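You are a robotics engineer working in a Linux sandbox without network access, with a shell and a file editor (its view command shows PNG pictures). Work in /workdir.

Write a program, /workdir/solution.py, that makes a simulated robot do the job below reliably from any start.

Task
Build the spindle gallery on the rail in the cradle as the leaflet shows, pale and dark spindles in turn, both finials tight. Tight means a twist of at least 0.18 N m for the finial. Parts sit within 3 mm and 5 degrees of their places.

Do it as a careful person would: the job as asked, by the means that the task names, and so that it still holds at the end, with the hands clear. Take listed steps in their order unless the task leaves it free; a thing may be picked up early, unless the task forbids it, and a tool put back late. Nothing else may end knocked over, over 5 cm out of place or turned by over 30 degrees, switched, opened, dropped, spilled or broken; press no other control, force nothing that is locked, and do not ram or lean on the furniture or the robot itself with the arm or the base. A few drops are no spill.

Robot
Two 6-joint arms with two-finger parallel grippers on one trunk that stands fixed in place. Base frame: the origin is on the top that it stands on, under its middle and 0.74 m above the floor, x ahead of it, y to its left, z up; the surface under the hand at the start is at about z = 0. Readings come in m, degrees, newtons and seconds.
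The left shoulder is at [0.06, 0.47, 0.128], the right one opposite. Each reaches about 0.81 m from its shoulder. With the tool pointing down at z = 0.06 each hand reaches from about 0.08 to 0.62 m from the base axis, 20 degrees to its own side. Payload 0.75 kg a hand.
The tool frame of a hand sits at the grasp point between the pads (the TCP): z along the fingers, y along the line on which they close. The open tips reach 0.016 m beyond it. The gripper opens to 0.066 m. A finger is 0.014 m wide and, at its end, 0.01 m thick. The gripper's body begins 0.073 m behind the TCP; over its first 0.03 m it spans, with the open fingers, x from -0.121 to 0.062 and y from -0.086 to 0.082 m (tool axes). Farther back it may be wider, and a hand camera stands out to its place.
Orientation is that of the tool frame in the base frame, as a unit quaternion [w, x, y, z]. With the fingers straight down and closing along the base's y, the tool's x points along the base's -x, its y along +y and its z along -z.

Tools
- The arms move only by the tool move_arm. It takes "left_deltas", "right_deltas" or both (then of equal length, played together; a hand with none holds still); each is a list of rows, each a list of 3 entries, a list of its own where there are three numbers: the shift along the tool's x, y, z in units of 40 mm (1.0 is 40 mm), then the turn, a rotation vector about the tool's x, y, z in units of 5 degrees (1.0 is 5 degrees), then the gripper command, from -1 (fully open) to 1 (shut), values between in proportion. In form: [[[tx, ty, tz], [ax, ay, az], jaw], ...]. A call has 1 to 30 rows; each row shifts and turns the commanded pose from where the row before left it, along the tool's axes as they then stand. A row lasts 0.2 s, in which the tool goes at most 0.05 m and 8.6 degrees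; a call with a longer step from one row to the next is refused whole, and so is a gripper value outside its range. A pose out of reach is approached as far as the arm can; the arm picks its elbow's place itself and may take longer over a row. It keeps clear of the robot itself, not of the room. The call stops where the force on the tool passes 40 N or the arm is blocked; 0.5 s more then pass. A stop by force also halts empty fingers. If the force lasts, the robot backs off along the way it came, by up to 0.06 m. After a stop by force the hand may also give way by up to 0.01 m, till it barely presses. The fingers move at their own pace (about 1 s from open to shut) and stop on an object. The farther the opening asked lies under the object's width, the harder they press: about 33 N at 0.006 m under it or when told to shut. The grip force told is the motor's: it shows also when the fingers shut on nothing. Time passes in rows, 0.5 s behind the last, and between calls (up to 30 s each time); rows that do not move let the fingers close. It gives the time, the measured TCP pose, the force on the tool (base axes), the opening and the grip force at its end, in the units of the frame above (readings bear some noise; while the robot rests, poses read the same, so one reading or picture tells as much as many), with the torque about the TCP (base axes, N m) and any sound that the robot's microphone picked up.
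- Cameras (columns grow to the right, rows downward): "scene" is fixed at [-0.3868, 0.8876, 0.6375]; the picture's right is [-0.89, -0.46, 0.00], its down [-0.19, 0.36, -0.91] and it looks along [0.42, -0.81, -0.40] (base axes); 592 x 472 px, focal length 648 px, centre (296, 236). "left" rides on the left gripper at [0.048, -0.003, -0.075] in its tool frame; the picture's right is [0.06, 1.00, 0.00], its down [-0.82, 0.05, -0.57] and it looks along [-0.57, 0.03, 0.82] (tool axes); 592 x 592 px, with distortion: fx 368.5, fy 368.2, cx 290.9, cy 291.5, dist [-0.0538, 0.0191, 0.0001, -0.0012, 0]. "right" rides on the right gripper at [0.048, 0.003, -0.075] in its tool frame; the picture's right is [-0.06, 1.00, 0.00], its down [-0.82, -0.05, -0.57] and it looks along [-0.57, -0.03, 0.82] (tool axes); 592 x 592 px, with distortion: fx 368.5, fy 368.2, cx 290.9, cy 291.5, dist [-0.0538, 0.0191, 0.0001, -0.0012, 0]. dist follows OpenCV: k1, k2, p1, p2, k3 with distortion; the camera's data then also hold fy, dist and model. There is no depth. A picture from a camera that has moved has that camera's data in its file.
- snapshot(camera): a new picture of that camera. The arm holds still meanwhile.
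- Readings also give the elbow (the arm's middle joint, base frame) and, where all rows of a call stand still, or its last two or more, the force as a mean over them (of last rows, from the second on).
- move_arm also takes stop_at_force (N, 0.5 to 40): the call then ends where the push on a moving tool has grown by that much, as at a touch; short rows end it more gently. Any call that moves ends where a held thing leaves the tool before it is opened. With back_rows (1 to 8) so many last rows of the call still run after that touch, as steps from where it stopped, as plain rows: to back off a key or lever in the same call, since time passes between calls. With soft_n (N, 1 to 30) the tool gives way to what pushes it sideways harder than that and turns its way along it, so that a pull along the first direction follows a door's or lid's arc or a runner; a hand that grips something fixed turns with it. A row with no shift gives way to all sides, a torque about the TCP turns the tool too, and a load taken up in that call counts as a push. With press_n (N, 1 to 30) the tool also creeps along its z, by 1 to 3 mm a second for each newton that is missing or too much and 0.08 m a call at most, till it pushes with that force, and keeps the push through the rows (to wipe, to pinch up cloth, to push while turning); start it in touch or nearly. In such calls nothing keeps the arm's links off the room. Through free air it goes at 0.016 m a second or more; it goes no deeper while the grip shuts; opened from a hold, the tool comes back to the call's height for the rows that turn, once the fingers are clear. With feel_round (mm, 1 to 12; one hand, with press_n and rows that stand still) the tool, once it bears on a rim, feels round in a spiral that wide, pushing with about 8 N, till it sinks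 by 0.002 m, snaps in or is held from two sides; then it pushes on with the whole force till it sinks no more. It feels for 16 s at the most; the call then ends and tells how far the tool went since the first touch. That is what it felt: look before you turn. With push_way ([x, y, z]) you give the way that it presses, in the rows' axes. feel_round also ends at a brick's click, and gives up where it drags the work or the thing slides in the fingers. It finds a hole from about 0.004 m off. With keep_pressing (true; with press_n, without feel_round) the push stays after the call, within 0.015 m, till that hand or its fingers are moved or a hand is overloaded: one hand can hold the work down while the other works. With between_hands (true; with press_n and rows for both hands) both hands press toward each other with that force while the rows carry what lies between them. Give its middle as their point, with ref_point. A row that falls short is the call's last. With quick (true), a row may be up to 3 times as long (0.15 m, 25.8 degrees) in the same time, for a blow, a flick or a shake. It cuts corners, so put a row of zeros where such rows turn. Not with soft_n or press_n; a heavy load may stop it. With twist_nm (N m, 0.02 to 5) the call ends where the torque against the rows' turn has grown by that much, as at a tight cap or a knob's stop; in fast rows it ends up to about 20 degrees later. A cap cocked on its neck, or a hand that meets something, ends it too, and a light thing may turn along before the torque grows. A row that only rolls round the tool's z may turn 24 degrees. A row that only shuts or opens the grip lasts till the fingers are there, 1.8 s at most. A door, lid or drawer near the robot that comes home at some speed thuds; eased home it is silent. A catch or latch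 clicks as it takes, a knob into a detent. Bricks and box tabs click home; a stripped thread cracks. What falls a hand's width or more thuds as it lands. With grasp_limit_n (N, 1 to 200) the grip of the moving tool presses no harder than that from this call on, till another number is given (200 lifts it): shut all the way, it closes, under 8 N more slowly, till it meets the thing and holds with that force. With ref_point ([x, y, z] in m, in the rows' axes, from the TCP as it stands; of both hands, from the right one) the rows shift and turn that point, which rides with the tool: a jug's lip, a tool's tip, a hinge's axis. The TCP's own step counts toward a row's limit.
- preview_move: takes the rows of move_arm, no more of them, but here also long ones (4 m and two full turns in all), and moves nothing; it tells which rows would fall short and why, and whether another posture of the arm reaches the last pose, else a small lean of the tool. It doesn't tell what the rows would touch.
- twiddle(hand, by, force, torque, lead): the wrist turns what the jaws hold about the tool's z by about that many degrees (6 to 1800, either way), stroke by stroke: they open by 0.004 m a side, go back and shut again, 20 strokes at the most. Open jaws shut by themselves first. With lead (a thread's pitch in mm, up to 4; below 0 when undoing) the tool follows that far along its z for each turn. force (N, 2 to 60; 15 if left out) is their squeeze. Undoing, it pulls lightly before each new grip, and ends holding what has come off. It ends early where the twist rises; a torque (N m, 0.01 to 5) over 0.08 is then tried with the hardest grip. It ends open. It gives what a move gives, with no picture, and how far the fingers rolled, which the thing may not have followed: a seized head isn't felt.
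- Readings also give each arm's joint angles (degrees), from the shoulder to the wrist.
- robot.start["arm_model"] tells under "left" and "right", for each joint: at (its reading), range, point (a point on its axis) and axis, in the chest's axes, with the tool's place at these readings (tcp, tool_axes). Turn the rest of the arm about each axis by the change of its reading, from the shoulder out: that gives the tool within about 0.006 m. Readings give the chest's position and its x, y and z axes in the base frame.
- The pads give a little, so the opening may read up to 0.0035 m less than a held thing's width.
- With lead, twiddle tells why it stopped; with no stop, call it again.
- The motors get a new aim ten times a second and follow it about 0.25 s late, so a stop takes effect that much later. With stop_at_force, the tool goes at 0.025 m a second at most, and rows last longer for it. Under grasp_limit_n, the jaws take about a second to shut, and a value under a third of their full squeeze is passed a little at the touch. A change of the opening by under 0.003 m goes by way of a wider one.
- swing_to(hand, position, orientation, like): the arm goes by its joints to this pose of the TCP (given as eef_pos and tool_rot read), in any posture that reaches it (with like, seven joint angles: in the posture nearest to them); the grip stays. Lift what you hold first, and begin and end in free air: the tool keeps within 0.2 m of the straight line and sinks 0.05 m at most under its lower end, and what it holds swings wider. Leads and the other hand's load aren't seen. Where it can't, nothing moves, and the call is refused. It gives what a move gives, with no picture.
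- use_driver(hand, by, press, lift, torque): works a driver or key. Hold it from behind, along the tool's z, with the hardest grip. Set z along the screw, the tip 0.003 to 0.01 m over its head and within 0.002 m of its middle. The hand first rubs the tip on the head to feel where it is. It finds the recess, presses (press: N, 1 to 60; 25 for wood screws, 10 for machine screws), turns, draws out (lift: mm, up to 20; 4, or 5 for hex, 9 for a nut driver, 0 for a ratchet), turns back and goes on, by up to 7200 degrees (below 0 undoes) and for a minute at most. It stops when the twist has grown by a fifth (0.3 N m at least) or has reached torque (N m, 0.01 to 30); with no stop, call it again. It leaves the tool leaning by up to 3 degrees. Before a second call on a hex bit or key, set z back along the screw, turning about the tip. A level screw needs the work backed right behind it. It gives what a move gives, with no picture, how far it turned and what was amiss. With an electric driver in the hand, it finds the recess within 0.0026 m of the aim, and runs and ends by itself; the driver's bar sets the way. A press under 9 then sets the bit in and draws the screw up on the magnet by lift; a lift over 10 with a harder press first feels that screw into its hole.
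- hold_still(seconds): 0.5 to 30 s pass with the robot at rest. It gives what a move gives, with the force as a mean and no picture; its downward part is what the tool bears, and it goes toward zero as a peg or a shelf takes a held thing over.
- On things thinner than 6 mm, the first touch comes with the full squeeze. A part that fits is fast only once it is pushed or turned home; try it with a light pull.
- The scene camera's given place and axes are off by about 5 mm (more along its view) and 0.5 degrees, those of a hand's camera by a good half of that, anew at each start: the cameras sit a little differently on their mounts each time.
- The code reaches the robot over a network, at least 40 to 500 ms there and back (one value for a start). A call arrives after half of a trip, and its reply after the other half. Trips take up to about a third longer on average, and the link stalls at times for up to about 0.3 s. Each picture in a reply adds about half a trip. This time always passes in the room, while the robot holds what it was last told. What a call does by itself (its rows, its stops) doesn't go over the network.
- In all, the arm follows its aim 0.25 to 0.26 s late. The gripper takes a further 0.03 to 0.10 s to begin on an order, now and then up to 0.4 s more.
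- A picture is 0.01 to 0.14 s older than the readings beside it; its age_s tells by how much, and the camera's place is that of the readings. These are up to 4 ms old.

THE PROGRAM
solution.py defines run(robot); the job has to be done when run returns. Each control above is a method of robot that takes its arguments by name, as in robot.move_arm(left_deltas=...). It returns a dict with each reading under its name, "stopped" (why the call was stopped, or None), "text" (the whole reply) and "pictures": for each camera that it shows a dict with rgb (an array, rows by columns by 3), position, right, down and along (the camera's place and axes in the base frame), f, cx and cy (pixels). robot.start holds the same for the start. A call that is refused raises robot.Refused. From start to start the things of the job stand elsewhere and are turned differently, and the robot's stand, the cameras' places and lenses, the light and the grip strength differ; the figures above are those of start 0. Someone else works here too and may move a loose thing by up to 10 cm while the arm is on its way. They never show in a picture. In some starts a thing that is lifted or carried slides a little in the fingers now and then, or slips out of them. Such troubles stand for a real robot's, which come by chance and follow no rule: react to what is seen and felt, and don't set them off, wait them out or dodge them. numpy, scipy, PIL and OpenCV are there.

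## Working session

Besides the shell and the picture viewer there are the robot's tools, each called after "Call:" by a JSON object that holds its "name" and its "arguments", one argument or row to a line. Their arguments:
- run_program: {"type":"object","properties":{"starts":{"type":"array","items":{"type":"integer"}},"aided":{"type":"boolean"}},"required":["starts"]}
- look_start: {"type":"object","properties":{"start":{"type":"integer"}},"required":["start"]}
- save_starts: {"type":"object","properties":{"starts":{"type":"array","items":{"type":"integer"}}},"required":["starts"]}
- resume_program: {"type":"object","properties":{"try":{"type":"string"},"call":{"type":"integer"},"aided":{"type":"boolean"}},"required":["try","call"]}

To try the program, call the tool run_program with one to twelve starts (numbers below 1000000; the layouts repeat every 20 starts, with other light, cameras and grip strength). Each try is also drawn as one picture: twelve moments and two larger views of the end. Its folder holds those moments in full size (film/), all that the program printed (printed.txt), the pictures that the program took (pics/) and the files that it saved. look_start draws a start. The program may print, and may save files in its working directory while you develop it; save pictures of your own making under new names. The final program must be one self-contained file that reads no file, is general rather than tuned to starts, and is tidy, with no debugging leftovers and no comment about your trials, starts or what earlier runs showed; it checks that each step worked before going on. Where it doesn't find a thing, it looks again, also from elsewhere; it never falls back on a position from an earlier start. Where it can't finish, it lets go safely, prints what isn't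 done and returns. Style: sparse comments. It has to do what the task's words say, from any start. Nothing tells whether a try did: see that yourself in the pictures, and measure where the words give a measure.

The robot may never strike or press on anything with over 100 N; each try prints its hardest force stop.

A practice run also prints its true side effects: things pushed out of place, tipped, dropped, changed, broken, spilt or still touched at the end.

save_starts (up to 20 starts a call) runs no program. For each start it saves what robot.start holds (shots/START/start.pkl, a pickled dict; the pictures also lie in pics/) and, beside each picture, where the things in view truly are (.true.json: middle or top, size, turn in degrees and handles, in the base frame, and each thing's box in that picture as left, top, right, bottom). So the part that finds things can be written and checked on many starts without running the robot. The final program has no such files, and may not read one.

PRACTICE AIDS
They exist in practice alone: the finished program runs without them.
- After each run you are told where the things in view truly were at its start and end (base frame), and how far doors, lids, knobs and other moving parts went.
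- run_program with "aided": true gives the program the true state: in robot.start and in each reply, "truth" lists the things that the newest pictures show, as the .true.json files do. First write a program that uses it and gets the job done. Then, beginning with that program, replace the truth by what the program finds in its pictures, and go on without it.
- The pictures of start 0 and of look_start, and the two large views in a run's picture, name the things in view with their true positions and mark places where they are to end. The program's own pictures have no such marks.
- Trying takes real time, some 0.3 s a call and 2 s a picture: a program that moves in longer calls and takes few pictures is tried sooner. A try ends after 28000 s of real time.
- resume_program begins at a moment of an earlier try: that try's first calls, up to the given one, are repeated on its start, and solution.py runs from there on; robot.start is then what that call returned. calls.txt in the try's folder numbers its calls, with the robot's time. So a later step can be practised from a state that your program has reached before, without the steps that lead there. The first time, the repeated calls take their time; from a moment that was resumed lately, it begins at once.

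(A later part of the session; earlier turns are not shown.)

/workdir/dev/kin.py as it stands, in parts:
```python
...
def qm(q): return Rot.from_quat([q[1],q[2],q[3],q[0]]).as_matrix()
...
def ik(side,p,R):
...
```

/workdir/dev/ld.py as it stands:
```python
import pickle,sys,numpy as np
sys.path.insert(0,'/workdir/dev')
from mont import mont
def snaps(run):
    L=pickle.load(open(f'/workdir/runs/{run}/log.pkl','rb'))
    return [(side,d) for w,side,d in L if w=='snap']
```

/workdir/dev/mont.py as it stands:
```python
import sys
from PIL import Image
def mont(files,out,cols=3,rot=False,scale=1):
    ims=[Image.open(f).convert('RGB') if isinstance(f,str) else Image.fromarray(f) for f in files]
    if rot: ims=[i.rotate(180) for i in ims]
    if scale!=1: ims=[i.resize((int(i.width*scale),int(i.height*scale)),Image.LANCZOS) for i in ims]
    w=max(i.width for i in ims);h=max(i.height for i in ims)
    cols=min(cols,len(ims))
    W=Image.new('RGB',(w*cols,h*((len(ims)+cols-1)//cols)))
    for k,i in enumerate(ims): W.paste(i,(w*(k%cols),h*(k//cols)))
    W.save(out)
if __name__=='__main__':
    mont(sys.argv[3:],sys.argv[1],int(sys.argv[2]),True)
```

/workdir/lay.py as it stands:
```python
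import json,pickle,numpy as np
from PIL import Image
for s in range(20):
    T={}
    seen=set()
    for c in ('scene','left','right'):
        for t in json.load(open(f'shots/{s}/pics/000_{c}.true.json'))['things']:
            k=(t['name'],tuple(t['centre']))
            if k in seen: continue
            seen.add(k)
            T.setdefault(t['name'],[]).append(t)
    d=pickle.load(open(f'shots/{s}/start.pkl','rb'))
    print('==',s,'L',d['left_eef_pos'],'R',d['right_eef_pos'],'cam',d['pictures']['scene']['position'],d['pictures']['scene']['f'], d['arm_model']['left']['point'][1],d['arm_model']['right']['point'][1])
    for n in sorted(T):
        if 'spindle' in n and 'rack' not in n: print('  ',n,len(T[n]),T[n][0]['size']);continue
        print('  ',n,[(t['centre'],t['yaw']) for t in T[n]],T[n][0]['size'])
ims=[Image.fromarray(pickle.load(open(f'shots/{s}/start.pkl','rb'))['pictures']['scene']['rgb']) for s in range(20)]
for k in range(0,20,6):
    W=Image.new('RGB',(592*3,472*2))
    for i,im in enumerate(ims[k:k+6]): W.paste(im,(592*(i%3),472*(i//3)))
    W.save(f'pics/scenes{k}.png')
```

```bash
cd /workdir; cat dev/v0.py; cat dev/v1.py; cat dev/ba2.py; cat dev/e5.py
```

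```text
import cv2
from scipy.optimize import least_squares
def pose(R=None,t=(0,0,0)):
    T=np.eye(4)
    if R is not None: T[:3,:3]=R
    T[:3,3]=t; return T
def ap(T,P): return np.asarray(P)@T[:3,:3].T+T[:3,3]
def ex(v): return pose(Rot.from_rotvec(v[3:]).as_matrix(),v[:3])
inv=np.linalg.inv
class View:
    def __init__(s,pic):
        s.rgb=pic['rgb'];s.h,s.w=s.rgb.shape[:2]
        u,_,vt=np.linalg.svd(np.c_[pic['right'],pic['down'],pic['along']])
        s.T=pose(u@vt,pic['position'])
        s.f=np.array([pic['f'],pic.get('fy',pic['f'])]);s.c=np.array([pic['cx'],pic['cy']])
        s.d=np.array(pic.get('dist',np.zeros(5)),float)
        s.img=cv2.GaussianBlur(s.rgb.astype(np.float32),(0,0),0.6)
    def px(s,P):
        z=np.maximum(P[...,2],1e-3);x,y=P[...,0]/z,P[...,1]/z
        r=np.minimum(x*x+y*y,2.5);k1,k2,p1,p2,k3=s.d
        return np.stack([x*k+2*p1*x*y+p2*(r+2*x*x),y*k+p1*(r+2*y*y)+2*p2*x*y],-1)*s.f+s.c
    def ray(s,uv):
        K=np.array([[s.f[0],0,s.c[0]],[0,s.f[1],s.c[1]],[0,0,1]])
        n=cv2.undistortPoints(np.asarray(uv,float).reshape(-1,1,2),K,s.d)[:,0]
        return np.c_[n,np.ones(len(n))]
    def at(s,uv):
        uv=uv.astype(np.float32);sh=uv.shape[:-1];uv=uv.reshape(sh[0],-1,2)
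        return cv2.remap(s.img,uv[...,0],uv[...,1],cv2.INTER_LINEAR,borderMode=cv2.BORDER_REPLICATE).reshape(*sh,3)
def seg(a,b,out,w,step=0.004,trim=0.0015):
    a,b=np.array(a,float),np.array(b,float);L=np.linalg.norm(b-a);t=(b-a)/L
    n=max(2,int(L/step));s=np.linspace(trim,L-trim,n)[:,None]
    return np.c_[a+s*t,np.tile(t,(n,1)),np.tile(out,(n,1)),np.tile(w,(n,1))]
def ring(c,r,w,n=16):
    a=(np.arange(n)+.5)*2*np.pi/n;o=np.c_[np.cos(a),np.sin(a),0*a]
    return np.c_[np.array(c)+r*o,-o[:,1],o[:,0],0*a,o,np.tile(w,(n,1))]
def rect(c,hx,hy,w,step=0.004):
    c=np.array(c,float);E=[]
    for sx in (-1,1):
        E.append(seg(c+[sx*hx,-hy,0],c+[sx*hx,hy,0],[sx,0,0],w,step))
        E.append(seg(c+[-hx,sx*hy,0],c+[hx,sx*hy,0],[0,sx,0],w,step))
    return np.vstack(E)
def box_edges(lo,hi,eye,w,crease=None,step=0.004,foot=True):
    E=[];lim=(np.array(lo,float),np.array(hi,float))
    for k in range(3):
        i,j=(k+1)%3,(k+2)%3
        for a in (0,1):
            for b in (0,1):
                ni,nj=np.eye(3)[i]*(2*a-1),np.eye(3)[j]*(2*b-1)
                p=lim[0].copy();p[i],p[j]=lim[a][i],lim[b][j];q=p.copy();q[k]=lim[1][k]
                vi,vj=(eye-p)@ni>0,(eye-p)@nj>0
                if vi!=vj:
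                    if foot or (ni+nj)[2]>=0: E.append(seg(p,q,ni+nj,w,step))
                elif vi and crease is not None: E.append(seg(p,q,ni-nj,crease,step))
    return np.vstack(E)
def screen(v,M,E):
    P=ap(M,E[:,:3]);uv=v.px(P)
    t=v.px(P+E[:,3:6]@M[:3,:3].T*1e-4)-uv;t/=np.linalg.norm(t,axis=1,keepdims=True)+1e-12
    n=np.c_[t[:,1],-t[:,0]]
    o=v.px(P+E[:,6:9]@M[:3,:3].T*1e-4)-uv
    n*=np.where((n*o).sum(1)<0,-1,1)[:,None]
    ok=(P[:,2]>0.02)&(uv>4).all(1)&(uv<[v.w-5,v.h-5]).all(1)
    return uv,t,n,ok
def profiles(v,uv,t,n,w,r):
    d=np.arange(-r-1,r+1.01,0.5)
    c=v.at(uv[:,None,None]+d[None,:,None,None]*n[:,None,None]+np.array([-1.2,0,1.2])[None,None,:,None]*t[:,None,None]).mean(2)
    a,b=c[:,:-4],c[:,4:];m=(a+b)/2;g=a-b
    lum=g.sum(-1)/(m.sum(-1)+30)
    warm=(a[...,0]-a[...,2])/(a[...,0]+a[...,2]+20)-(b[...,0]-b[...,2])/(b[...,0]+b[...,2]+20)
    s=w[:,0:1]*lum+w[:,1:2]*warm+w[:,2:3]*np.abs(lum)
    return d[2:-2],s,np.linalg.norm(g,axis=-1)
def peaks(d,s,mag,sig):
    top=(mag[:,1:-1]>=mag[:,:-2])&(mag[:,1:-1]>mag[:,2:])
    sc=np.where(top,np.tanh(np.maximum(s[:,1:-1],0)/0.25)*np.exp(-0.5*(d[1:-1]/sig)**2),0)
    k=sc.argmax(1)+1;i=np.arange(len(k))
    a,b,c=mag[i,k-1],mag[i,k],mag[i,k+1]
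    off=d[k]+0.25*(a-c)/np.minimum(a-2*b+c,-1e-6)
    return off,np.where(top[i,k-1],np.clip((s[i,k]-0.03)/0.12,0,1),0)
def free(v,uv,mask):
    u=np.clip(np.round(uv).astype(int),0,[v.w-1,v.h-1]);return mask[u[:,1],u[:,0]]==0
def dark_mask(v):
    g=cv2.GaussianBlur(v.img,(0,0),1.5)
    m=((g.max(2)<75)&(g[...,0]-g[...,2]<9)).astype(np.uint8)
    m=cv2.morphologyEx(m,cv2.MORPH_OPEN,np.ones((5,5),np.uint8))
    n,lab,st,_=cv2.connectedComponentsWithStats(m)
    return cv2.dilate(np.isin(lab,[i for i in range(1,n) if st[i,4]>5000]).astype(np.uint8),np.ones((11,11),np.uint8))
def shift_search(v,M,E,mask,R):
    uv,t,n,ok=screen(v,M,E);uv,t,n,w=uv[ok],t[ok],n[ok],E[ok,9:]
    d,s,_=profiles(v,uv,t,n,w,int(R*1.45))
    s=np.tanh(np.maximum(s,0)/0.3).astype(np.float32)
    s*=free(v,(uv[:,None]+d[None,:,None]*n[:,None]).reshape(-1,2),mask).reshape(s.shape)
    s=cv2.GaussianBlur(s,(0,1),3)
    g=np.stack(np.meshgrid(np.arange(-R,R+1,2.),np.arange(-R,R+1,2.)),-1).reshape(-1,2)
    k=np.clip(np.round((g@n.T-d[0])*2).astype(int),0,len(d)-1)
    sc=s[np.arange(len(n))[None],k].sum(1)
    return g[sc.argmax()],sc.max()
def fit(v,M0,model,mask,sig,radii=(8,6,4,3,2,2),M=None,centre=None):
    M=M0 if M is None else M
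    C=pose(t=centre if centre is not None else (0,0,0));Ci=inv(C)
    def par(M):
        D=Ci@inv(M0)@M@C;return np.r_[D[:3,3],Rot.from_matrix(D[:3,:3]).as_rotvec()]
    x=par(M)
    for r in radii:
        M=M0@C@ex(x)@Ci
        E=model(inv(M)[:3,3]);uv,t,n,ok=screen(v,M,E);ok&=free(v,uv,mask)
        E,uv,t,n=E[ok],uv[ok],t[ok],n[ok]
        if len(E)<6: return M,dict(n=0,good=0,rms=9,E=E)
        off,w=peaks(*profiles(v,uv,t,n,E[:,9:],r+1),r*0.7)
        f=lambda x:((v.px(ap(M0@C@ex(x)@Ci,E[:,:3]))-uv)*n).sum(1)-off
        J=np.stack([(f(x+1e-5*e)+off)/1e-5 for e in np.eye(6)],1)
        dx=np.zeros(6)
        for _ in range(5):
            e=J@dx-off;W=w/(1+(e/(0.25*r))**2)/1.0**2
            H=J.T@(W[:,None]*J)+np.diag(1/sig**2)
            dx=np.linalg.solve(H,J.T@(W*off)-x/sig**2)
        x=x+dx
    e=J@dx-off;g=(w>0.3)&(abs(e)<1)
    return M0@C@ex(x)@Ci,dict(n=len(E),good=g.mean(),rms=np.sqrt((e[g]**2).mean()),E=E,tgt=uv+off[:,None]*n,nrm=n,w=w,e=e,sd=np.sqrt(np.diag(inv(H))))
def draw(v,M,E,img=None,col=(0,255,0),k=2):
    if img is None: img=cv2.resize(v.rgb,None,fx=k,fy=k,interpolation=cv2.INTER_CUBIC)
    for u in v.px(ap(M,E[:,:3])):
        if np.abs(u).max()<3000: cv2.circle(img,(int((u[0]*k+(k-1)/2)*16),int((u[1]*k+(k-1)/2)*16)),16,col,-1,cv2.LINE_AA,4)
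    return img
def bundle(items,model,G,keys,radii=(6,5,4,3,2,2)):
    """items: list of [view,mask,M]; model(eye,G)"""
    G=dict(G)
    for r in radii:
        Hs=np.zeros((len(keys),)*2);gs=np.zeros(len(keys));back=[];st=[]
        for it in items:
            v,mask,M=it[:3];eye=inv(M)[:3,3]
            E=model(eye,G);uv,t,n,ok=screen(v,M,E);ok&=free(v,uv,mask)
            off,w=peaks(*profiles(v,uv[ok],t[ok],n[ok],E[ok,9:],r+1),r*.7)
            w=w/(1+(off/(0.35*r))**2)
            f=lambda M,E:((v.px(ap(M,E[ok,:3]))-uv[ok])*n[ok]).sum(1)
            J=np.stack([f(M@ex(1e-6*e),E)/1e-6 for e in np.eye(6)],1)
            K=[]
            for k in keys:
                for h in (1e-8,-1e-8):
                    E2=model(eye,{**G,k:G[k]+h})
                    if len(E2)==len(E): break
                K.append(f(M,E2)/h)
            K=np.stack(K,1)
            A=inv(J.T@(w[:,None]*J)+np.diag(1/np.r_[.01,.01,.01,.05,.05,.05]**2));Bm=J.T@(w[:,None]*K);a=J.T@(w*off)
            Hs+=K.T@(w[:,None]*K)-Bm.T@A@Bm;gs+=K.T@(w*off)-Bm.T@A@a;back.append((A,Bm,a));st.append(np.mean(abs(off)<.7))
        Hs+=np.eye(len(keys))/.003**2
        dg=np.linalg.solve(Hs,gs)
        for k,x in zip(keys,dg): G[k]+=x
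        for it,(A,Bm,a) in zip(items,back): it[2]=it[2]@ex(A@(a-Bm@dg))
        print(r,round(np.mean(st),3),{k:round(float(G[k])*1e3,2) for k in keys})
    print('sd',(np.sqrt(np.diag(inv(Hs)))*1e3).round(2))
    return G
import os;os.environ['OMP_NUM_THREADS']='1';os.environ['OPENBLAS_NUM_THREADS']='1'
for f in ('kin','ld','v0','v1'): exec(open(f'dev/{f}.py').read())
np.set_printoptions(suppress=True,linewidth=150)
G=dict(pitch=.03,sq=.128,hr=.0042,hs=.0063,zt=.027,zc=.018,cx=.172,cy=.033,rx=.15,ry=.017,z0=0)
def rail(eye,G):
    E=[ring((i*G['pitch'],0,G['zt']),G['hr'],(-1,0,0)) for i in range(-3,4)]
    E+=[rect((s*G['sq'],0,G['zt']),G['hs'],G['hs'],(-1,0,0),0.0021) for s in (-1,1)]
    E.append(box_edges((-G['rx'],-G['ry'],G['zc']),(G['rx'],G['ry'],G['zt']),eye,(1,.5,0),None,step=.0041,foot=False))
    E.append(box_edges((-G['cx'],-G['cy'],G['z0']),(G['cx'],G['cy'],G['zc']),eye,(-.5,1,0),None,step=.0041))
    return np.vstack(E)
out=pickle.load(open('dev/ba.pkl','rb'))
W=pose(Rz(90),(.24,-.088,0))
items=[]
for i,(s,d,M,q) in enumerate(out):
    if i in (37,38,41,42):continue
    v=View(d['o']['pictures'][s]);items.append([v,dark_mask(v),M,i])
G=bundle([it for it in items if it[3]>=22],rail,G,['pitch','sq','hr','hs','zc','cx','cy','ry','z0'],(8,8,8,6,6,6,6,5,5,4,4,3,3,2,2,2))
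ims={}
for v,mask,M,i in items:
    s,d=out[i][:2]
    M,q=fit(v,inv(v.T)@W,lambda e:rail(e,G),mask,np.r_[.02,.02,.02,.1,.1,.1],(6,6,4,4,3,2,2),M)
    tool=pose(qm(d['last'][s+'_tool_rot']),d['last'][s+'_eef_pos']);D=W@inv(M)@inv(v.T)
    print(i,s[0],d['tag'],q['n'],round(q['good'],2),round(q['rms'],2),'tcp',((D@tool-tool)[:3,3]*1e3).round(1),'rot',Rot.from_matrix(D[:3,:3]).as_rotvec(degrees=True).round(2))
    ims[i]=draw(v,M,q['E'])
mont([ims[27],ims[32]],'pics/m.png',2,True,0.8)
def run(robot):
    L,R=Arm(robot,'left'),Arm(robot,'right')
    for a,s in ((L,1),(R,-1)):
        a.go([0.25,s*0.25,0.30],DOWN,step=0.045)
        a.swing([0.25,s*0.25,0.30],DOWN)
    for a,s in ((L,1),(R,-1)):
        for p,yaw in (((0.17,0.14,0.30),0),((0.28,0.16,0.30),0),((0.27,0.34,0.30),0),((0.08,0.25,0.30),0),((0.14,0.26,0.30),-90),((0.18,0.0,0.2),0),((0.25,0.3,0.2),0)):
            a.go([p[0],s*p[1],p[2]],Rz(s*yaw)@DOWN,step=0.045);a.snap(tag='survey')
    if int(abs(robot.start['left_eef_pos'][1])*1e4)%2:
      for a,s in ((L,1),(R,-1)):
        for r,z in ((0.16,0.15),(0.3,0.15),(0.42,0.15),(0.54,0.15),(0.42,0.26)):
            p=SH[a.side]*[1,1,0]+[r*0.34,-s*r*0.94,z];q=ik(a.side,p,Rz(-s*60)@DOWN)
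            a.go(*fk(a.side,q),step=0.045)
            for d in (1,0.4,-1,-0.4):
                q=q+d*np.array([1.5,3.6,2.5,1.5,1.5,1.5]);a.go(*fk(a.side,q),n=2);LOG[-1]=('lag%+d'%np.sign(d),)+LOG[-1][1:]
        a.go([0.25,s*0.3,0.25],DOWN,step=0.045)
    for w,s,d in LOG:
        if w=='snap': d['o']['pictures'][s]['rgb']=None
    save()
```

View /workdir/start0/pics/000_scene.png

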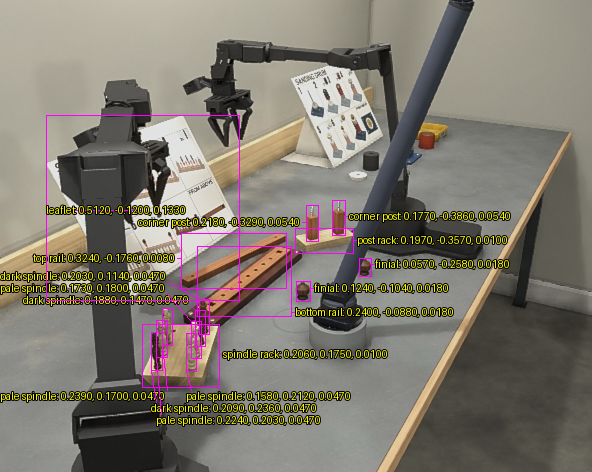

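```bash
cd /workdir; ls runs/007_start22/pics | head -40; cat runs/007_start22/printed.txt | head -40; ls shots/0 shots/0/pics; cat shots/0/pics/*scene*.true.json | head -c 2500; python -c "
import sys; sys.path.insert(0,'dev')
from mont import mont
import glob
f=sorted(glob.glob('runs/007_start22/pics/*left.png'))[1:8]+sorted(glob.glob('runs/007_start22/pics/*right.png'))[1:8]
print(f)
mont(f,'pics/m.png',5,True,0.65)"
```

```text
000_left.json
000_left.png
000_right.json
000_right.png
000_scene.json
000_scene.png
007_left.json
007_left.png
009_left.json
009_left.png
011_left.json
011_left.png
014_left.json
014_left.png
016_left.json
016_left.png
019_left.json
019_left.png
021_left.json
021_left.png
023_right.json
023_right.png
026_right.json
026_right.png
028_right.json
028_right.png
030_right.json
030_right.png
033_right.json
033_right.png
035_right.json
035_right.png
038_right.json
038_right.png
shots/0:
pics
start.pkl

shots/0/pics:
000_left.json
000_left.png
000_left.true.json
000_right.json
000_right.png
000_right.true.json
000_scene.json
000_scene.png
000_scene.true.json
{"time_s": 0.0, "things": [{"name": "top rail", "centre": [0.324, -0.176, 0.008], "size": [0.3, 0.024, 0.016], "yaw": -102.0, "tilt": 0, "foot_top_z": [0.0, 0.016], "box": [181, 233, 286, 288]}, {"name": "pale spindle", "centre": [0.158, 0.212, 0.047], "size": [0.014, 0.014, 0.076], "yaw": -65.0, "tilt": 0, "foot_top_z": [0.009, 0.085], "box": [186, 333, 196, 371]}, {"name": "dark spindle", "centre": [0.188, 0.147, 0.047], "size": [0.014, 0.014, 0.076], "yaw": -65.0, "tilt": 0, "foot_top_z": [0.009, 0.085], "box": [195, 310, 205, 346]}, {"name": "pale spindle", "centre": [0.173, 0.18, 0.047], "size": [0.014, 0.014, 0.076], "yaw": -65.0, "tilt": 0, "foot_top_z": [0.009, 0.085], "box": [191, 321,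 201, 358]}, {"name": "dark spindle", "centre": [0.203, 0.114, 0.047], "size": [0.014, 0.014, 0.076], "yaw": -65.0, "tilt": 0, "foot_top_z": [0.009, 0.085], "box": [199, 299, 209, 334]}, {"name": "pale spindle", "centre": [0.239, 0.17, 0.047], "size": [0.014, 0.014, 0.076], "yaw": -65.0, "tilt": 0, "foot_top_z": [0.009, 0.085], "box": [162, 308, 172, 345]}, {"name": "dark spindle", "centre": [0.209, 0.236, 0.047], "size": [0.014, 0.014, 0.076], "yaw": -65.0, "tilt": 0, "foot_top_z": [0.009, 0.085], "box": [151, 332, 162, 370]}, {"name": "pale spindle", "centre": [0.224, 0.203, 0.047], "size": [0.014, 0.014, 0.076], "yaw": -65.0, "tilt": 0, "foot_top_z": [0.009, 0.085], "box": [156, 320, 167, 357]}, {"name": "corner post", "centre": [0.218, -0.329, 0.054], "size": [0.022, 0.022, 0.097], "yaw": -125.0, "tilt": 0, "foot_top_z": [0.005, 0.102], "box": [306, 205, 318, 241]}, {"name": "corner post", "centre": [0.177, -0.386, 0.054], "size": [0.022, 0.022, 0.097], "yaw": -125.0, "tilt": 0, "foot_top_z": [0.005, 0.102], "box": [332, 200, 345, 235]}, {"name": "finial", "centre": [0.057, -0.258, 0.018], "size": [0.028, 0.028, 0.036], "yaw": 67.0, "tilt": 0, "foot_top_z": [0.0, 0.036], "box": [359, 258, 371, 276]}, {"name": "finial", "centre": [0.124, -0.104, 0.018], "size": [0.028, 0.028, 0.036], "yaw": -138.0, "tilt": 0, "foot_top_z": [0.0, 0.036], "box": [296, 281, 310, 301]}, {"name": "spindle rack", "centre": [0.206, 0.175, 0.01], "size": [0.15, 0.096, 0.019], "yaw": -65.0, "tilt": 0, "foot_top_z": [0.0, 0.019], "box": [142, 324, 219, 387]}, {"name": "leaflet", "centre": [0.512, -0.12, 0.133], "size": [0.42, 0.193, 0.265], "yaw": -90.0, "tilt": 0, "foot_top_z": [0.0, 0.265], "box": [46, 115, 239, 300]}, {"name": "bottom rail", "centre": [0.24, -0.088, 0.018], "size": [0.3,['runs/007_start22/pics/007_left.png',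 'runs/007_start22/pics/009_left.png', 'runs/007_start22/pics/011_left.png', 'runs/007_start22/pics/014_left.png', 'runs/007_start22/pics/016_left.png', 'runs/007_start22/pics/019_left.png', 'runs/007_start22/pics/021_left.png', 'runs/007_start22/pics/023_right.png', 'runs/007_start22/pics/026_right.png', 'runs/007_start22/pics/028_right.png', 'runs/007_start22/pics/030_right.png', 'runs/007_start22/pics/033_right.png', 'runs/007_start22/pics/035_right.png', 'runs/007_start22/pics/038_right.png']
```

View /workdir/pics/m.png

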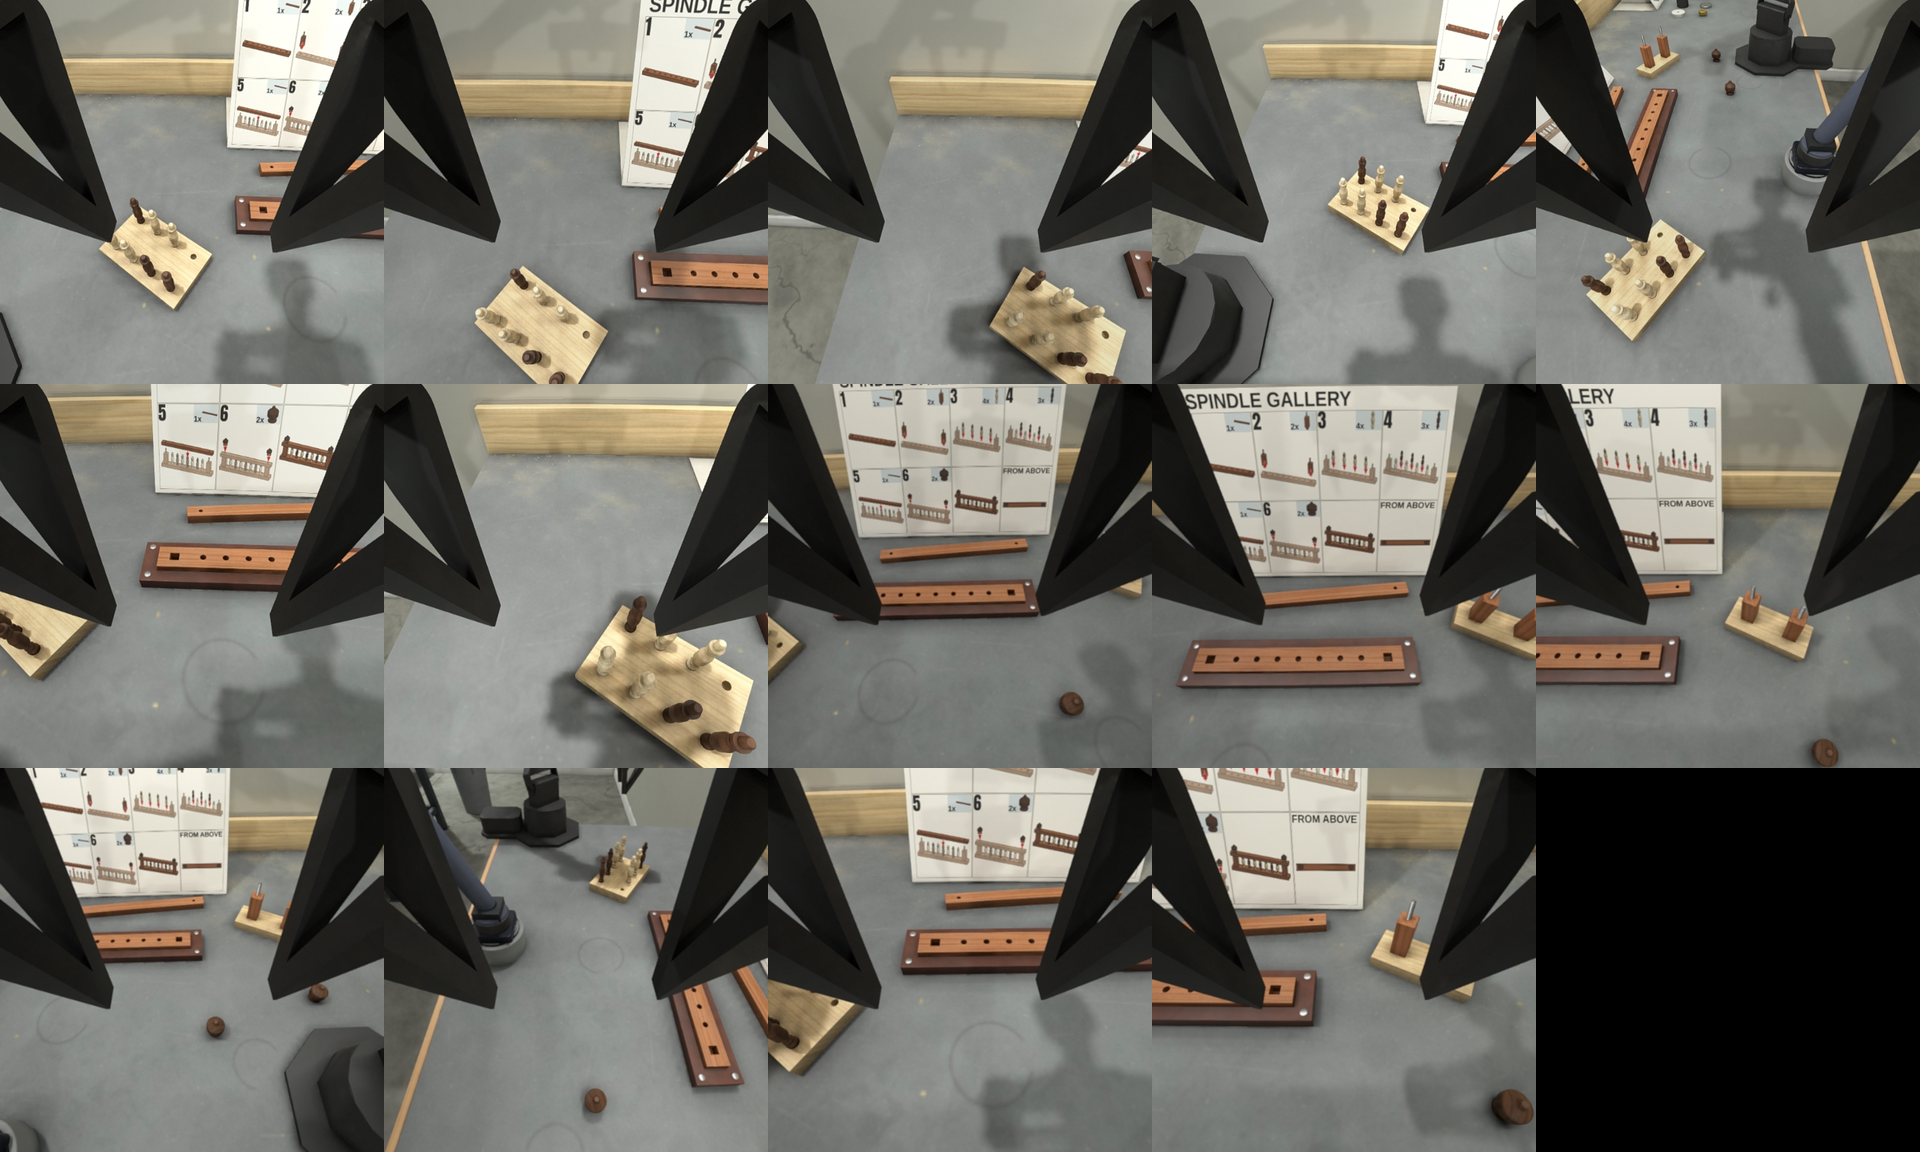

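```bash
cd /workdir; cat > dev/t.py <<'E'
import os;os.environ['OMP_NUM_THREADS']='1'
exec(open('dev/kin.py').read())
import glob
np.set_printoptions(suppress=True,linewidth=170,precision=2)
D={}
for f in sorted(glob.glob('runs/007_*/log.pkl')):
    L=pickle.load(open(f,'rb'))
    k=0
    for w,s,d in L:
        if w.startswith('lag'):
            o=d['o'];q=ik(s,np.array(o[s+'_eef_pos']),qm(o[s+'_tool_rot']));qc=ik(s,d['cp'],d['cR'])
            D.setdefault((s,(k//4)%5,k%4),[]).append(np.r_[qc-q,q]);k+=1
for k in sorted(D):
    a=np.array(D[k]);print(k,a.mean(0)[:6],'sd',a.std(0)[:6],a.mean(0)[7:9])
E
python dev/t.py; cat runs/007_start22/calls.txt | head -20; python lay.py | head -30
```

```text
('left', 0, 0) [0.17 0.54 0.15 0.13 0.1  0.1 ] sd [0.2  0.24 0.16 0.07 0.19 0.17] [-23.21 128.74]
('left', 0, 1) [0.2  0.46 0.14 0.2  0.05 0.18] sd [0.25 0.18 0.11 0.12 0.11 0.32] [-21.69 129.75]
('left', 0, 2) [ 0.07 -0.79 -0.73 -0.15 -0.44 -0.06] sd [0.15 0.12 0.08 0.05 0.16 0.15] [-24.04 128.12]
('left', 0, 3) [ 0.07 -0.87 -0.7  -0.18 -0.49  0.06] sd [0.19 0.13 0.12 0.14 0.13 0.28] [-25.4  127.09]
('left', 1, 0) [0.34 0.27 0.09 0.19 0.12 0.3 ] sd [0.12 0.21 0.23 0.12 0.13 0.24] [  5.56 106.45]
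('left', 1, 1) [ 0.21  0.19 -0.    0.19  0.18  0.24] sd [0.11 0.2  0.21 0.05 0.13 0.13] [  7.08 107.55]
('left', 1, 2) [-0.12 -1.56 -0.88 -0.12 -0.29 -0.03] sd [0.08 0.24 0.21 0.12 0.13 0.1 ] [  5.22 105.92]
('left', 1, 3) [-0.15 -1.52 -0.8  -0.11 -0.31 -0.26] sd [0.11 0.13 0.11 0.07 0.11 0.21] [  3.75 104.85]
('left', 2, 0) [ 0.19  0.08 -0.04  0.19  0.22  0.32] sd [0.12 0.26 0.25 0.09 0.2  0.15] [27.72 79.38]
('left', 2, 1) [ 0.13 -0.02 -0.02  0.18  0.15  0.13] sd [0.07 0.2  0.25 0.08 0.11 0.16] [29.25 80.36]
('left', 2, 2) [-0.16 -2.15 -0.78 -0.1  -0.33 -0.16] sd [0.07 0.23 0.33 0.09 0.13 0.2 ] [27.78 78.62]
('left', 2, 3) [-0.11 -2.23 -0.71 -0.15 -0.33 -0.08] sd [0.07 0.13 0.23 0.14 0.15 0.16] [26.43 77.55]
('left', 3, 0) [ 0.08 -0.26 -0.11  0.19  0.21  0.02] sd [0.14 0.35 0.81 0.1  0.44 0.13] [56.07 33.87]
('left', 3, 1) [ 0.15 -0.15 -0.29  0.14  0.33  0.05] sd [0.07 0.12 0.33 0.05 0.18 0.09] [57.4  35.05]
('left', 3, 2) [-0.14 -2.99 -0.45 -0.16 -0.48 -0.12] sd [0.13 0.38 0.73 0.08 0.37 0.12] [56.64 32.71]
('left', 3, 3) [-0.16 -2.94 -0.39 -0.13 -0.44 -0.08] sd [0.1  0.34 0.72 0.12 0.38 0.16] [55.15 31.64]
('left', 4, 0) [ 0.04 -0.06 -0.09  0.3   0.42 -0.01] sd [0.2  0.08 0.18 0.04 0.26 0.23] [27.66 58.59]
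('left', 4, 1) [ 0.04 -0.14 -0.06  0.18  0.24  0.03] sd [0.09 0.1  0.23 0.1  0.16 0.16] [29.17 59.55]
('left', 4, 2) [-0.22 -2.35 -0.66 -0.1  -0.42 -0.18] sd [0.12 0.2  0.24 0.16 0.21 0.13] [27.78 57.66]
('left', 4, 3) [-0.19 -2.21 -0.77 -0.14 -0.28 -0.08] sd [0.12 0.11 0.14 0.1  0.18 0.15] [26.2  56.77]
('right', 0, 0) [0.08 0.54 0.22 0.21 0.01 0.13] sd [0.32 0.14 0.12 0.1  0.18 0.29] [-23.21 128.67]
('right', 0, 1) [ 0.06  0.56  0.2   0.13 -0.03  0.08] sd [0.19 0.17 0.11 0.1  0.12 0.33] [-21.79 129.69]
('right', 0, 2) [-0.11 -0.78 -0.71 -0.15 -0.58 -0.17] sd [0.27 0.25 0.19 0.1  0.25 0.26] [-24.05 128.1 ]
('right', 0, 3) [-0.18 -0.79 -0.67 -0.01 -0.56 -0.2 ] sd [0.22 0.14 0.14 0.11 0.15 0.26] [-25.49 127.06]
('right', 1, 0) [ 0.17  0.41 -0.1   0.21  0.22  0.13] sd [0.08 0.07 0.12 0.12 0.15 0.11] [  5.42 106.65]
('right', 1, 1) [ 0.16  0.29 -0.06  0.18  0.15  0.17] sd [0.07 0.11 0.17 0.04 0.12 0.17] [  6.98 107.6 ]
('right', 1, 2) [-0.15 -1.5  -0.95  0.   -0.33 -0.17] sd [0.27 0.13 0.16 0.14 0.12 0.34] [  5.16 105.99]
('right', 1, 3) [-0.18 -1.55 -0.85  0.05 -0.35 -0.29] sd [0.19 0.12 0.17 0.11 0.11 0.25] [  3.78 104.9 ]
('right', 2, 0) [ 0.29  0.19 -0.12  0.27  0.3   0.39] sd [0.1  0.3  0.35 0.07 0.19 0.17] [27.61 79.45]
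('right', 2, 1) [ 0.16  0.13 -0.13  0.27  0.19  0.16] sd [0.09 0.16 0.2  0.1  0.22 0.1 ] [29.11 80.47]
('right', 2, 2) [-0.19 -2.24 -0.81  0.02 -0.4  -0.16] sd [0.16 0.13 0.34 0.06 0.31 0.26] [27.88 78.65]
('right', 2, 3) [-0.16 -2.21 -0.79 -0.03 -0.37 -0.25] sd [0.15 0.16 0.2  0.12 0.15 0.14] [26.4  77.63]
('right', 3, 0) [ 0.26 -0.07 -0.09  0.2   0.22  0.25] sd [0.09 0.19 0.39 0.07 0.23 0.17] [55.88 33.85]
('right', 3, 1) [ 0.25 -0.19 -0.12  0.15  0.18  0.26] sd [0.09 0.24 0.36 0.09 0.21 0.19] [57.44 34.88]
('right', 3, 2) [-0.1  -2.92 -0.68 -0.04 -0.34 -0.12] sd [0.09 0.29 0.53 0.13 0.32 0.15] [56.57 32.93]
('right', 3, 3) [-0.1  -2.79 -0.72 -0.04 -0.2  -0.12] sd [0.05 0.32 0.53 0.09 0.34 0.12] [55.   31.98]
('right', 4, 0) [ 0.19  0.09 -0.15  0.29  0.4   0.26] sd [0.07 0.07 0.13 0.11 0.12 0.2 ] [27.5  58.65]
('right', 4, 1) [ 0.19  0.01 -0.05  0.26  0.18  0.25] sd [0.04 0.11 0.21 0.08 0.13 0.15] [29.03 59.55]
('right', 4, 2) [-0.14 -2.19 -0.92 -0.01 -0.24 -0.12] sd [0.08 0.18 0.27 0.1  0.11 0.24] [27.62 57.91]
('right', 4, 3) [-0.16 -2.39 -0.68 -0.02 -0.45 -0.13] sd [0.12 0.2  0.25 0.09 0.13 0.26] [26.38 56.68]
1 1.5 s move_arm
2 2.3 s swing_to
3 3.8 s move_arm
4 4.6 s swing_to
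5 6.1 s move_arm
6 6.2 s snapshot
7 7.5 s move_arm
8 7.7 s snapshot
9 9.4 s move_arm
10 9.5 s snapshot
11 11.2 s move_arm
12 11.4 s snapshot
13 14.5 s move_arm
14 14.7 s snapshot
15 17.8 s move_arm
16 17.9 s snapshot
17 20.0 s move_arm
18 20.1 s snapshot
19 21.6 s move_arm
20 21.8 s snapshot
== 0 L [0.3394, 0.1021, 0.2219] R [0.4459, -0.3535, 0.2226] cam [-0.3868  0.8876  0.6375] 648.4 [0.06, 0.47, 0.0] [0.06, -0.47, 0.0]
   bottom rail [([0.24, -0.088, 0.018], -90.0)] [0.3, 0.034, 0.019]
   corner post [([0.218, -0.329, 0.054], -125.0), ([0.177, -0.386, 0.054], -125.0)] [0.022, 0.022, 0.097]
   dark spindle 3 [0.014, 0.014, 0.076]
   finial [([0.057, -0.258, 0.018], 67.0), ([0.124, -0.104, 0.018], -138.0)] [0.028, 0.028, 0.036]
   leaflet [([0.512, -0.12, 0.133], -90.0)] [0.42, 0.193, 0.265]
   pale spindle 4 [0.014, 0.014, 0.076]
   post rack [([0.197, -0.357, 0.01], -125.0)] [0.13, 0.056, 0.019]
   spindle rack [([0.206, 0.175, 0.01], -65.0)] [0.15, 0.096, 0.019]
   top rail [([0.324, -0.176, 0.008], -102.0)] [0.3, 0.024, 0.016]
== 1 L [0.3295, 0.1296, 0.2216] R [0.321, -0.1498, 0.2225] cam [-0.2642  0.6258  0.4691] 648.4 [0.06, 0.47, 0.0] [0.06, -0.47, 0.0]
   bottom rail [([0.24, -0.088, 0.018], -90.0)] [0.3, 0.034, 0.019]
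   corner post [([0.266, -0.328, 0.054], -94.0), ([0.261, -0.398, 0.054], -94.0)] [0.022, 0.022, 0.097]
   dark spindle 3 [0.014, 0.014, 0.076]
   finial [([0.351, -0.261, 0.018], -21.0), ([0.38, -0.339, 0.018], 8.0)] [0.028, 0.028, 0.036]
   leaflet [([0.492, -0.085, 0.133], -92.0)] [0.42, 0.193, 0.265]
   pale spindle 4 [0.014, 0.014, 0.076]
   post rack [([0.263, -0.363, 0.01], -94.0)] [0.13, 0.056, 0.019]
   spindle rack [([0.255, 0.237, 0.01], -57.0)] [0.15, 0.096, 0.019]
   top rail [([0.319, -0.037, 0.008], -91.0)] [0.3, 0.024, 0.016]
== 2 L [0.3424, 0.0921, 0.2217] R [0.3042, -0.1822, 0.2778] cam [-0.2273  0.6106  0.4129] 648.4 [0.06, 0.47, 0.0] [0.06, -0.47, 0.0]
   bottom rail [([0.34, -0.088, 0.018], -90.0)] [0.3, 0.034, 0.019]
   corner post [([0.406, -0.37, 0.054], -117.0), ([0.374, -0.432, 0.054], -117.0)] [0.022, 0.022, 0.097]
   dark spindle 3 [0.014, 0.014, 0.076]
   finial [([0.221, -0.45, 0.018], 32.0), ([0.168, -0.274, 0.018], 161.0)] [0.028, 0.028, 0.036]
   leaflet [([0.603, -0.117, 0.133], -91.0)] [0.42, 0.193, 0.265]
   pale spindle 4 [0.014, 0.014, 0.076]
   post rack [([0.39, -0.401, 0.01], -117.0)] [0.13, 0.056, 0.019]
   spindle rack [([0.261, 0.214, 0.01], -122.0)] [0.15, 0.096, 0.019]
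   top rail [([0.458, -0.119, 0.008], -85.0)] [0.3, 0.024, 0.016]
```

```bash
cd /workdir; cat > dev/t.py <<'E'
import json,glob,numpy as np
def truth(s):
    T={}
    for f in glob.glob(f'/workdir/shots/{s}/pics/*.true.json'):
        for t in json.load(open(f))['things']:
            T[(t['name'],tuple(t['centre']))]=t
    return list(T.values())
if __name__=='__main__':
  for s in range(20):
    T=truth(s);g=lambda n:' '.join('(%d,%d,%d)'%(t['centre'][0]*1e3,t['centre'][1]*1e3,t['yaw']) for t in T if t['name']==n)
    print(s,'rail',g('bottom rail'),'SR',g('spindle rack'),'PR',g('post rack'),'top',g('top rail'),'fin',g('finial'),'leaf',g('leaflet'))
E
cp dev/t.py dev/tru.py; python dev/t.py; cat shots/0/pics/000_left.json; python -c "
import pickle;d=pickle.load(open('shots/0/start.pkl','rb'));print(d.keys());print(d['pictures']['left'].keys())"
```

```text
0 rail (240,-88,-90) SR (206,175,-65) PR (197,-357,-125) top (324,-176,-102) fin (57,-258,67) (124,-104,-138) leaf (512,-120,-90)
1 rail (240,-88,-90) SR (255,237,-57) PR (263,-363,-94) top (319,-37,-91) fin (351,-261,-21) (380,-339,8) leaf (492,-85,-92)
2 rail (340,-88,-90) SR (261,214,-122) PR (390,-401,-117) top (458,-119,-85) fin (221,-450,32) (168,-274,161) leaf (603,-117,-91)
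3 rail (290,-88,-90) SR (341,209,-91) PR (272,-384,-116) top (365,-194,-92) fin (153,-108,-19) (500,-363,175) leaf (523,41,-86)
4 rail (290,-38,-90) SR (259,280,-51) PR (218,-329,-59) top (389,-61,-92) fin (181,-166,109) (428,-401,-25) leaf (539,-35,-94)
5 rail (340,-88,-90) SR (415,175,-67) PR (301,-397,-70) top (435,-240,-101) fin (154,-250,-112) (165,-103,-31) leaf (608,-106,-92)
6 rail (190,-38,-90) SR (80,283,-98) PR (184,-311,-85) top (292,-83,-106) fin (20,-287,35) (284,-465,27) leaf (462,-62,-89)
7 rail (290,12,-90) SR (267,348,-89) PR (232,-247,-124) top (380,59,-93) fin (274,-390,-53) leaf (538,-65,-85)
8 rail (290,-38,-90) SR (312,247,-88) PR (239,-331,-87) top (375,-46,-86) fin (523,-223,-44) leaf (526,69,-89)
9 rail (290,12,-90) SR (348,272,-93) PR (395,-240,-87) top  fin (191,-207,64) (192,-83,42) leaf (529,64,-86)
10 rail (340,-88,-90) SR (355,201,-85) PR (331,-409,-106) top (444,64,91) fin (242,-81,-104) (173,-188,144) leaf (589,-114,-90)
11 rail (190,-88,-90) SR (72,172,-94) PR (195,-354,-119) top (298,-12,-95) fin (329,-338,-167) (2,-321,-34) leaf (442,-54,-92)
12 rail (240,-88,-90) SR (180,243,-61) PR (206,-392,-97) top (143,-133,-96) fin (329,-442,-61) leaf (437,-30,-84)
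13 rail (290,-38,-90) SR (168,231,-78) PR (362,-325,-108) top (380,-9,-90) fin (146,-283,40) leaf (546,-14,-85)
14 rail (190,-38,-90) SR (76,153,-98) PR (172,-333,-93) top (212,306,85) fin (31,-331,98) (367,-249,-62) leaf (456,6,-92)
15 rail (240,-38,-90) SR (116,261,-56) PR (197,-317,-79) top (129,-33,-85) fin (362,-40,172) (4,-304,172) leaf (506,74,-91)
16 rail (240,-88,-90) SR (177,208,-56) PR (191,-410,-91) top (337,-48,-99) fin (121,-109,131) (134,-308,36) leaf (499,-151,-92)
17 rail (290,12,-90) SR (360,335,-89) PR (388,-242,-94) top (400,10,-85) fin (200,-25,28) (136,-260,-79) leaf (549,-65,-87)
18 rail (290,-38,-90) SR (175,254,-86) PR (220,-349,-82) top (398,-43,-87) fin (345,-217,117) (435,-311,54) leaf (543,32,-94)
19 rail (340,12,-90) SR (425,318,-94) PR (328,-316,-95) top (426,15,-94) fin (215,-114,122) (272,-145,3) leaf (587,0,-86)
{"position": [0.2935, 0.099, 0.2964], "right": [-0.0582, 0.9982, 0.0105], "down": [0.8206, 0.0419, 0.57], "along": [0.5687, 0.0419, -0.8215], "f": 368.5, "cx": 290.9, "cy": 291.5, "fy": 368.2, "dist": [-0.0538, 0.0191, 0.0001, -0.0012, 0], "model": "radial", "age_s": 0.04}dict_keys(['stopped', 'text', 'clock', 'left_eef_pos', 'left_tool_rot', 'left_ft_force', 'left_ft_torque', 'left_width', 'left_grasp_force', 'left_joint angles', 'left_elbow', 'right_eef_pos', 'right_tool_rot', 'right_ft_force', 'right_ft_torque', 'right_width', 'right_grasp_force', 'right_joint angles', 'right_elbow', 'chest position', 'chest axes', 'pictures', 'arm_model'])
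dict_keys(['position', 'right', 'down', 'along', 'f', 'cx', 'cy', 'fy', 'dist', 'model', 'age_s', 'rgb'])
```

```bash
cd /workdir; python -c "
import sys; sys.path.insert(0,'dev')
from ld import *
S=snaps('005_start0')
ims=[d['o']['pictures'][s]['rgb'] for s,d in S]
mont([ims[i] for i in (6,7,9,13,14,15,18,21,25,26)],'pics/m.png',5,True,0.65)
mont([ims[i] for i in (11,12,23,24)],'pics/m2.png',4,False,0.8)"
```

```text
(no output)
```

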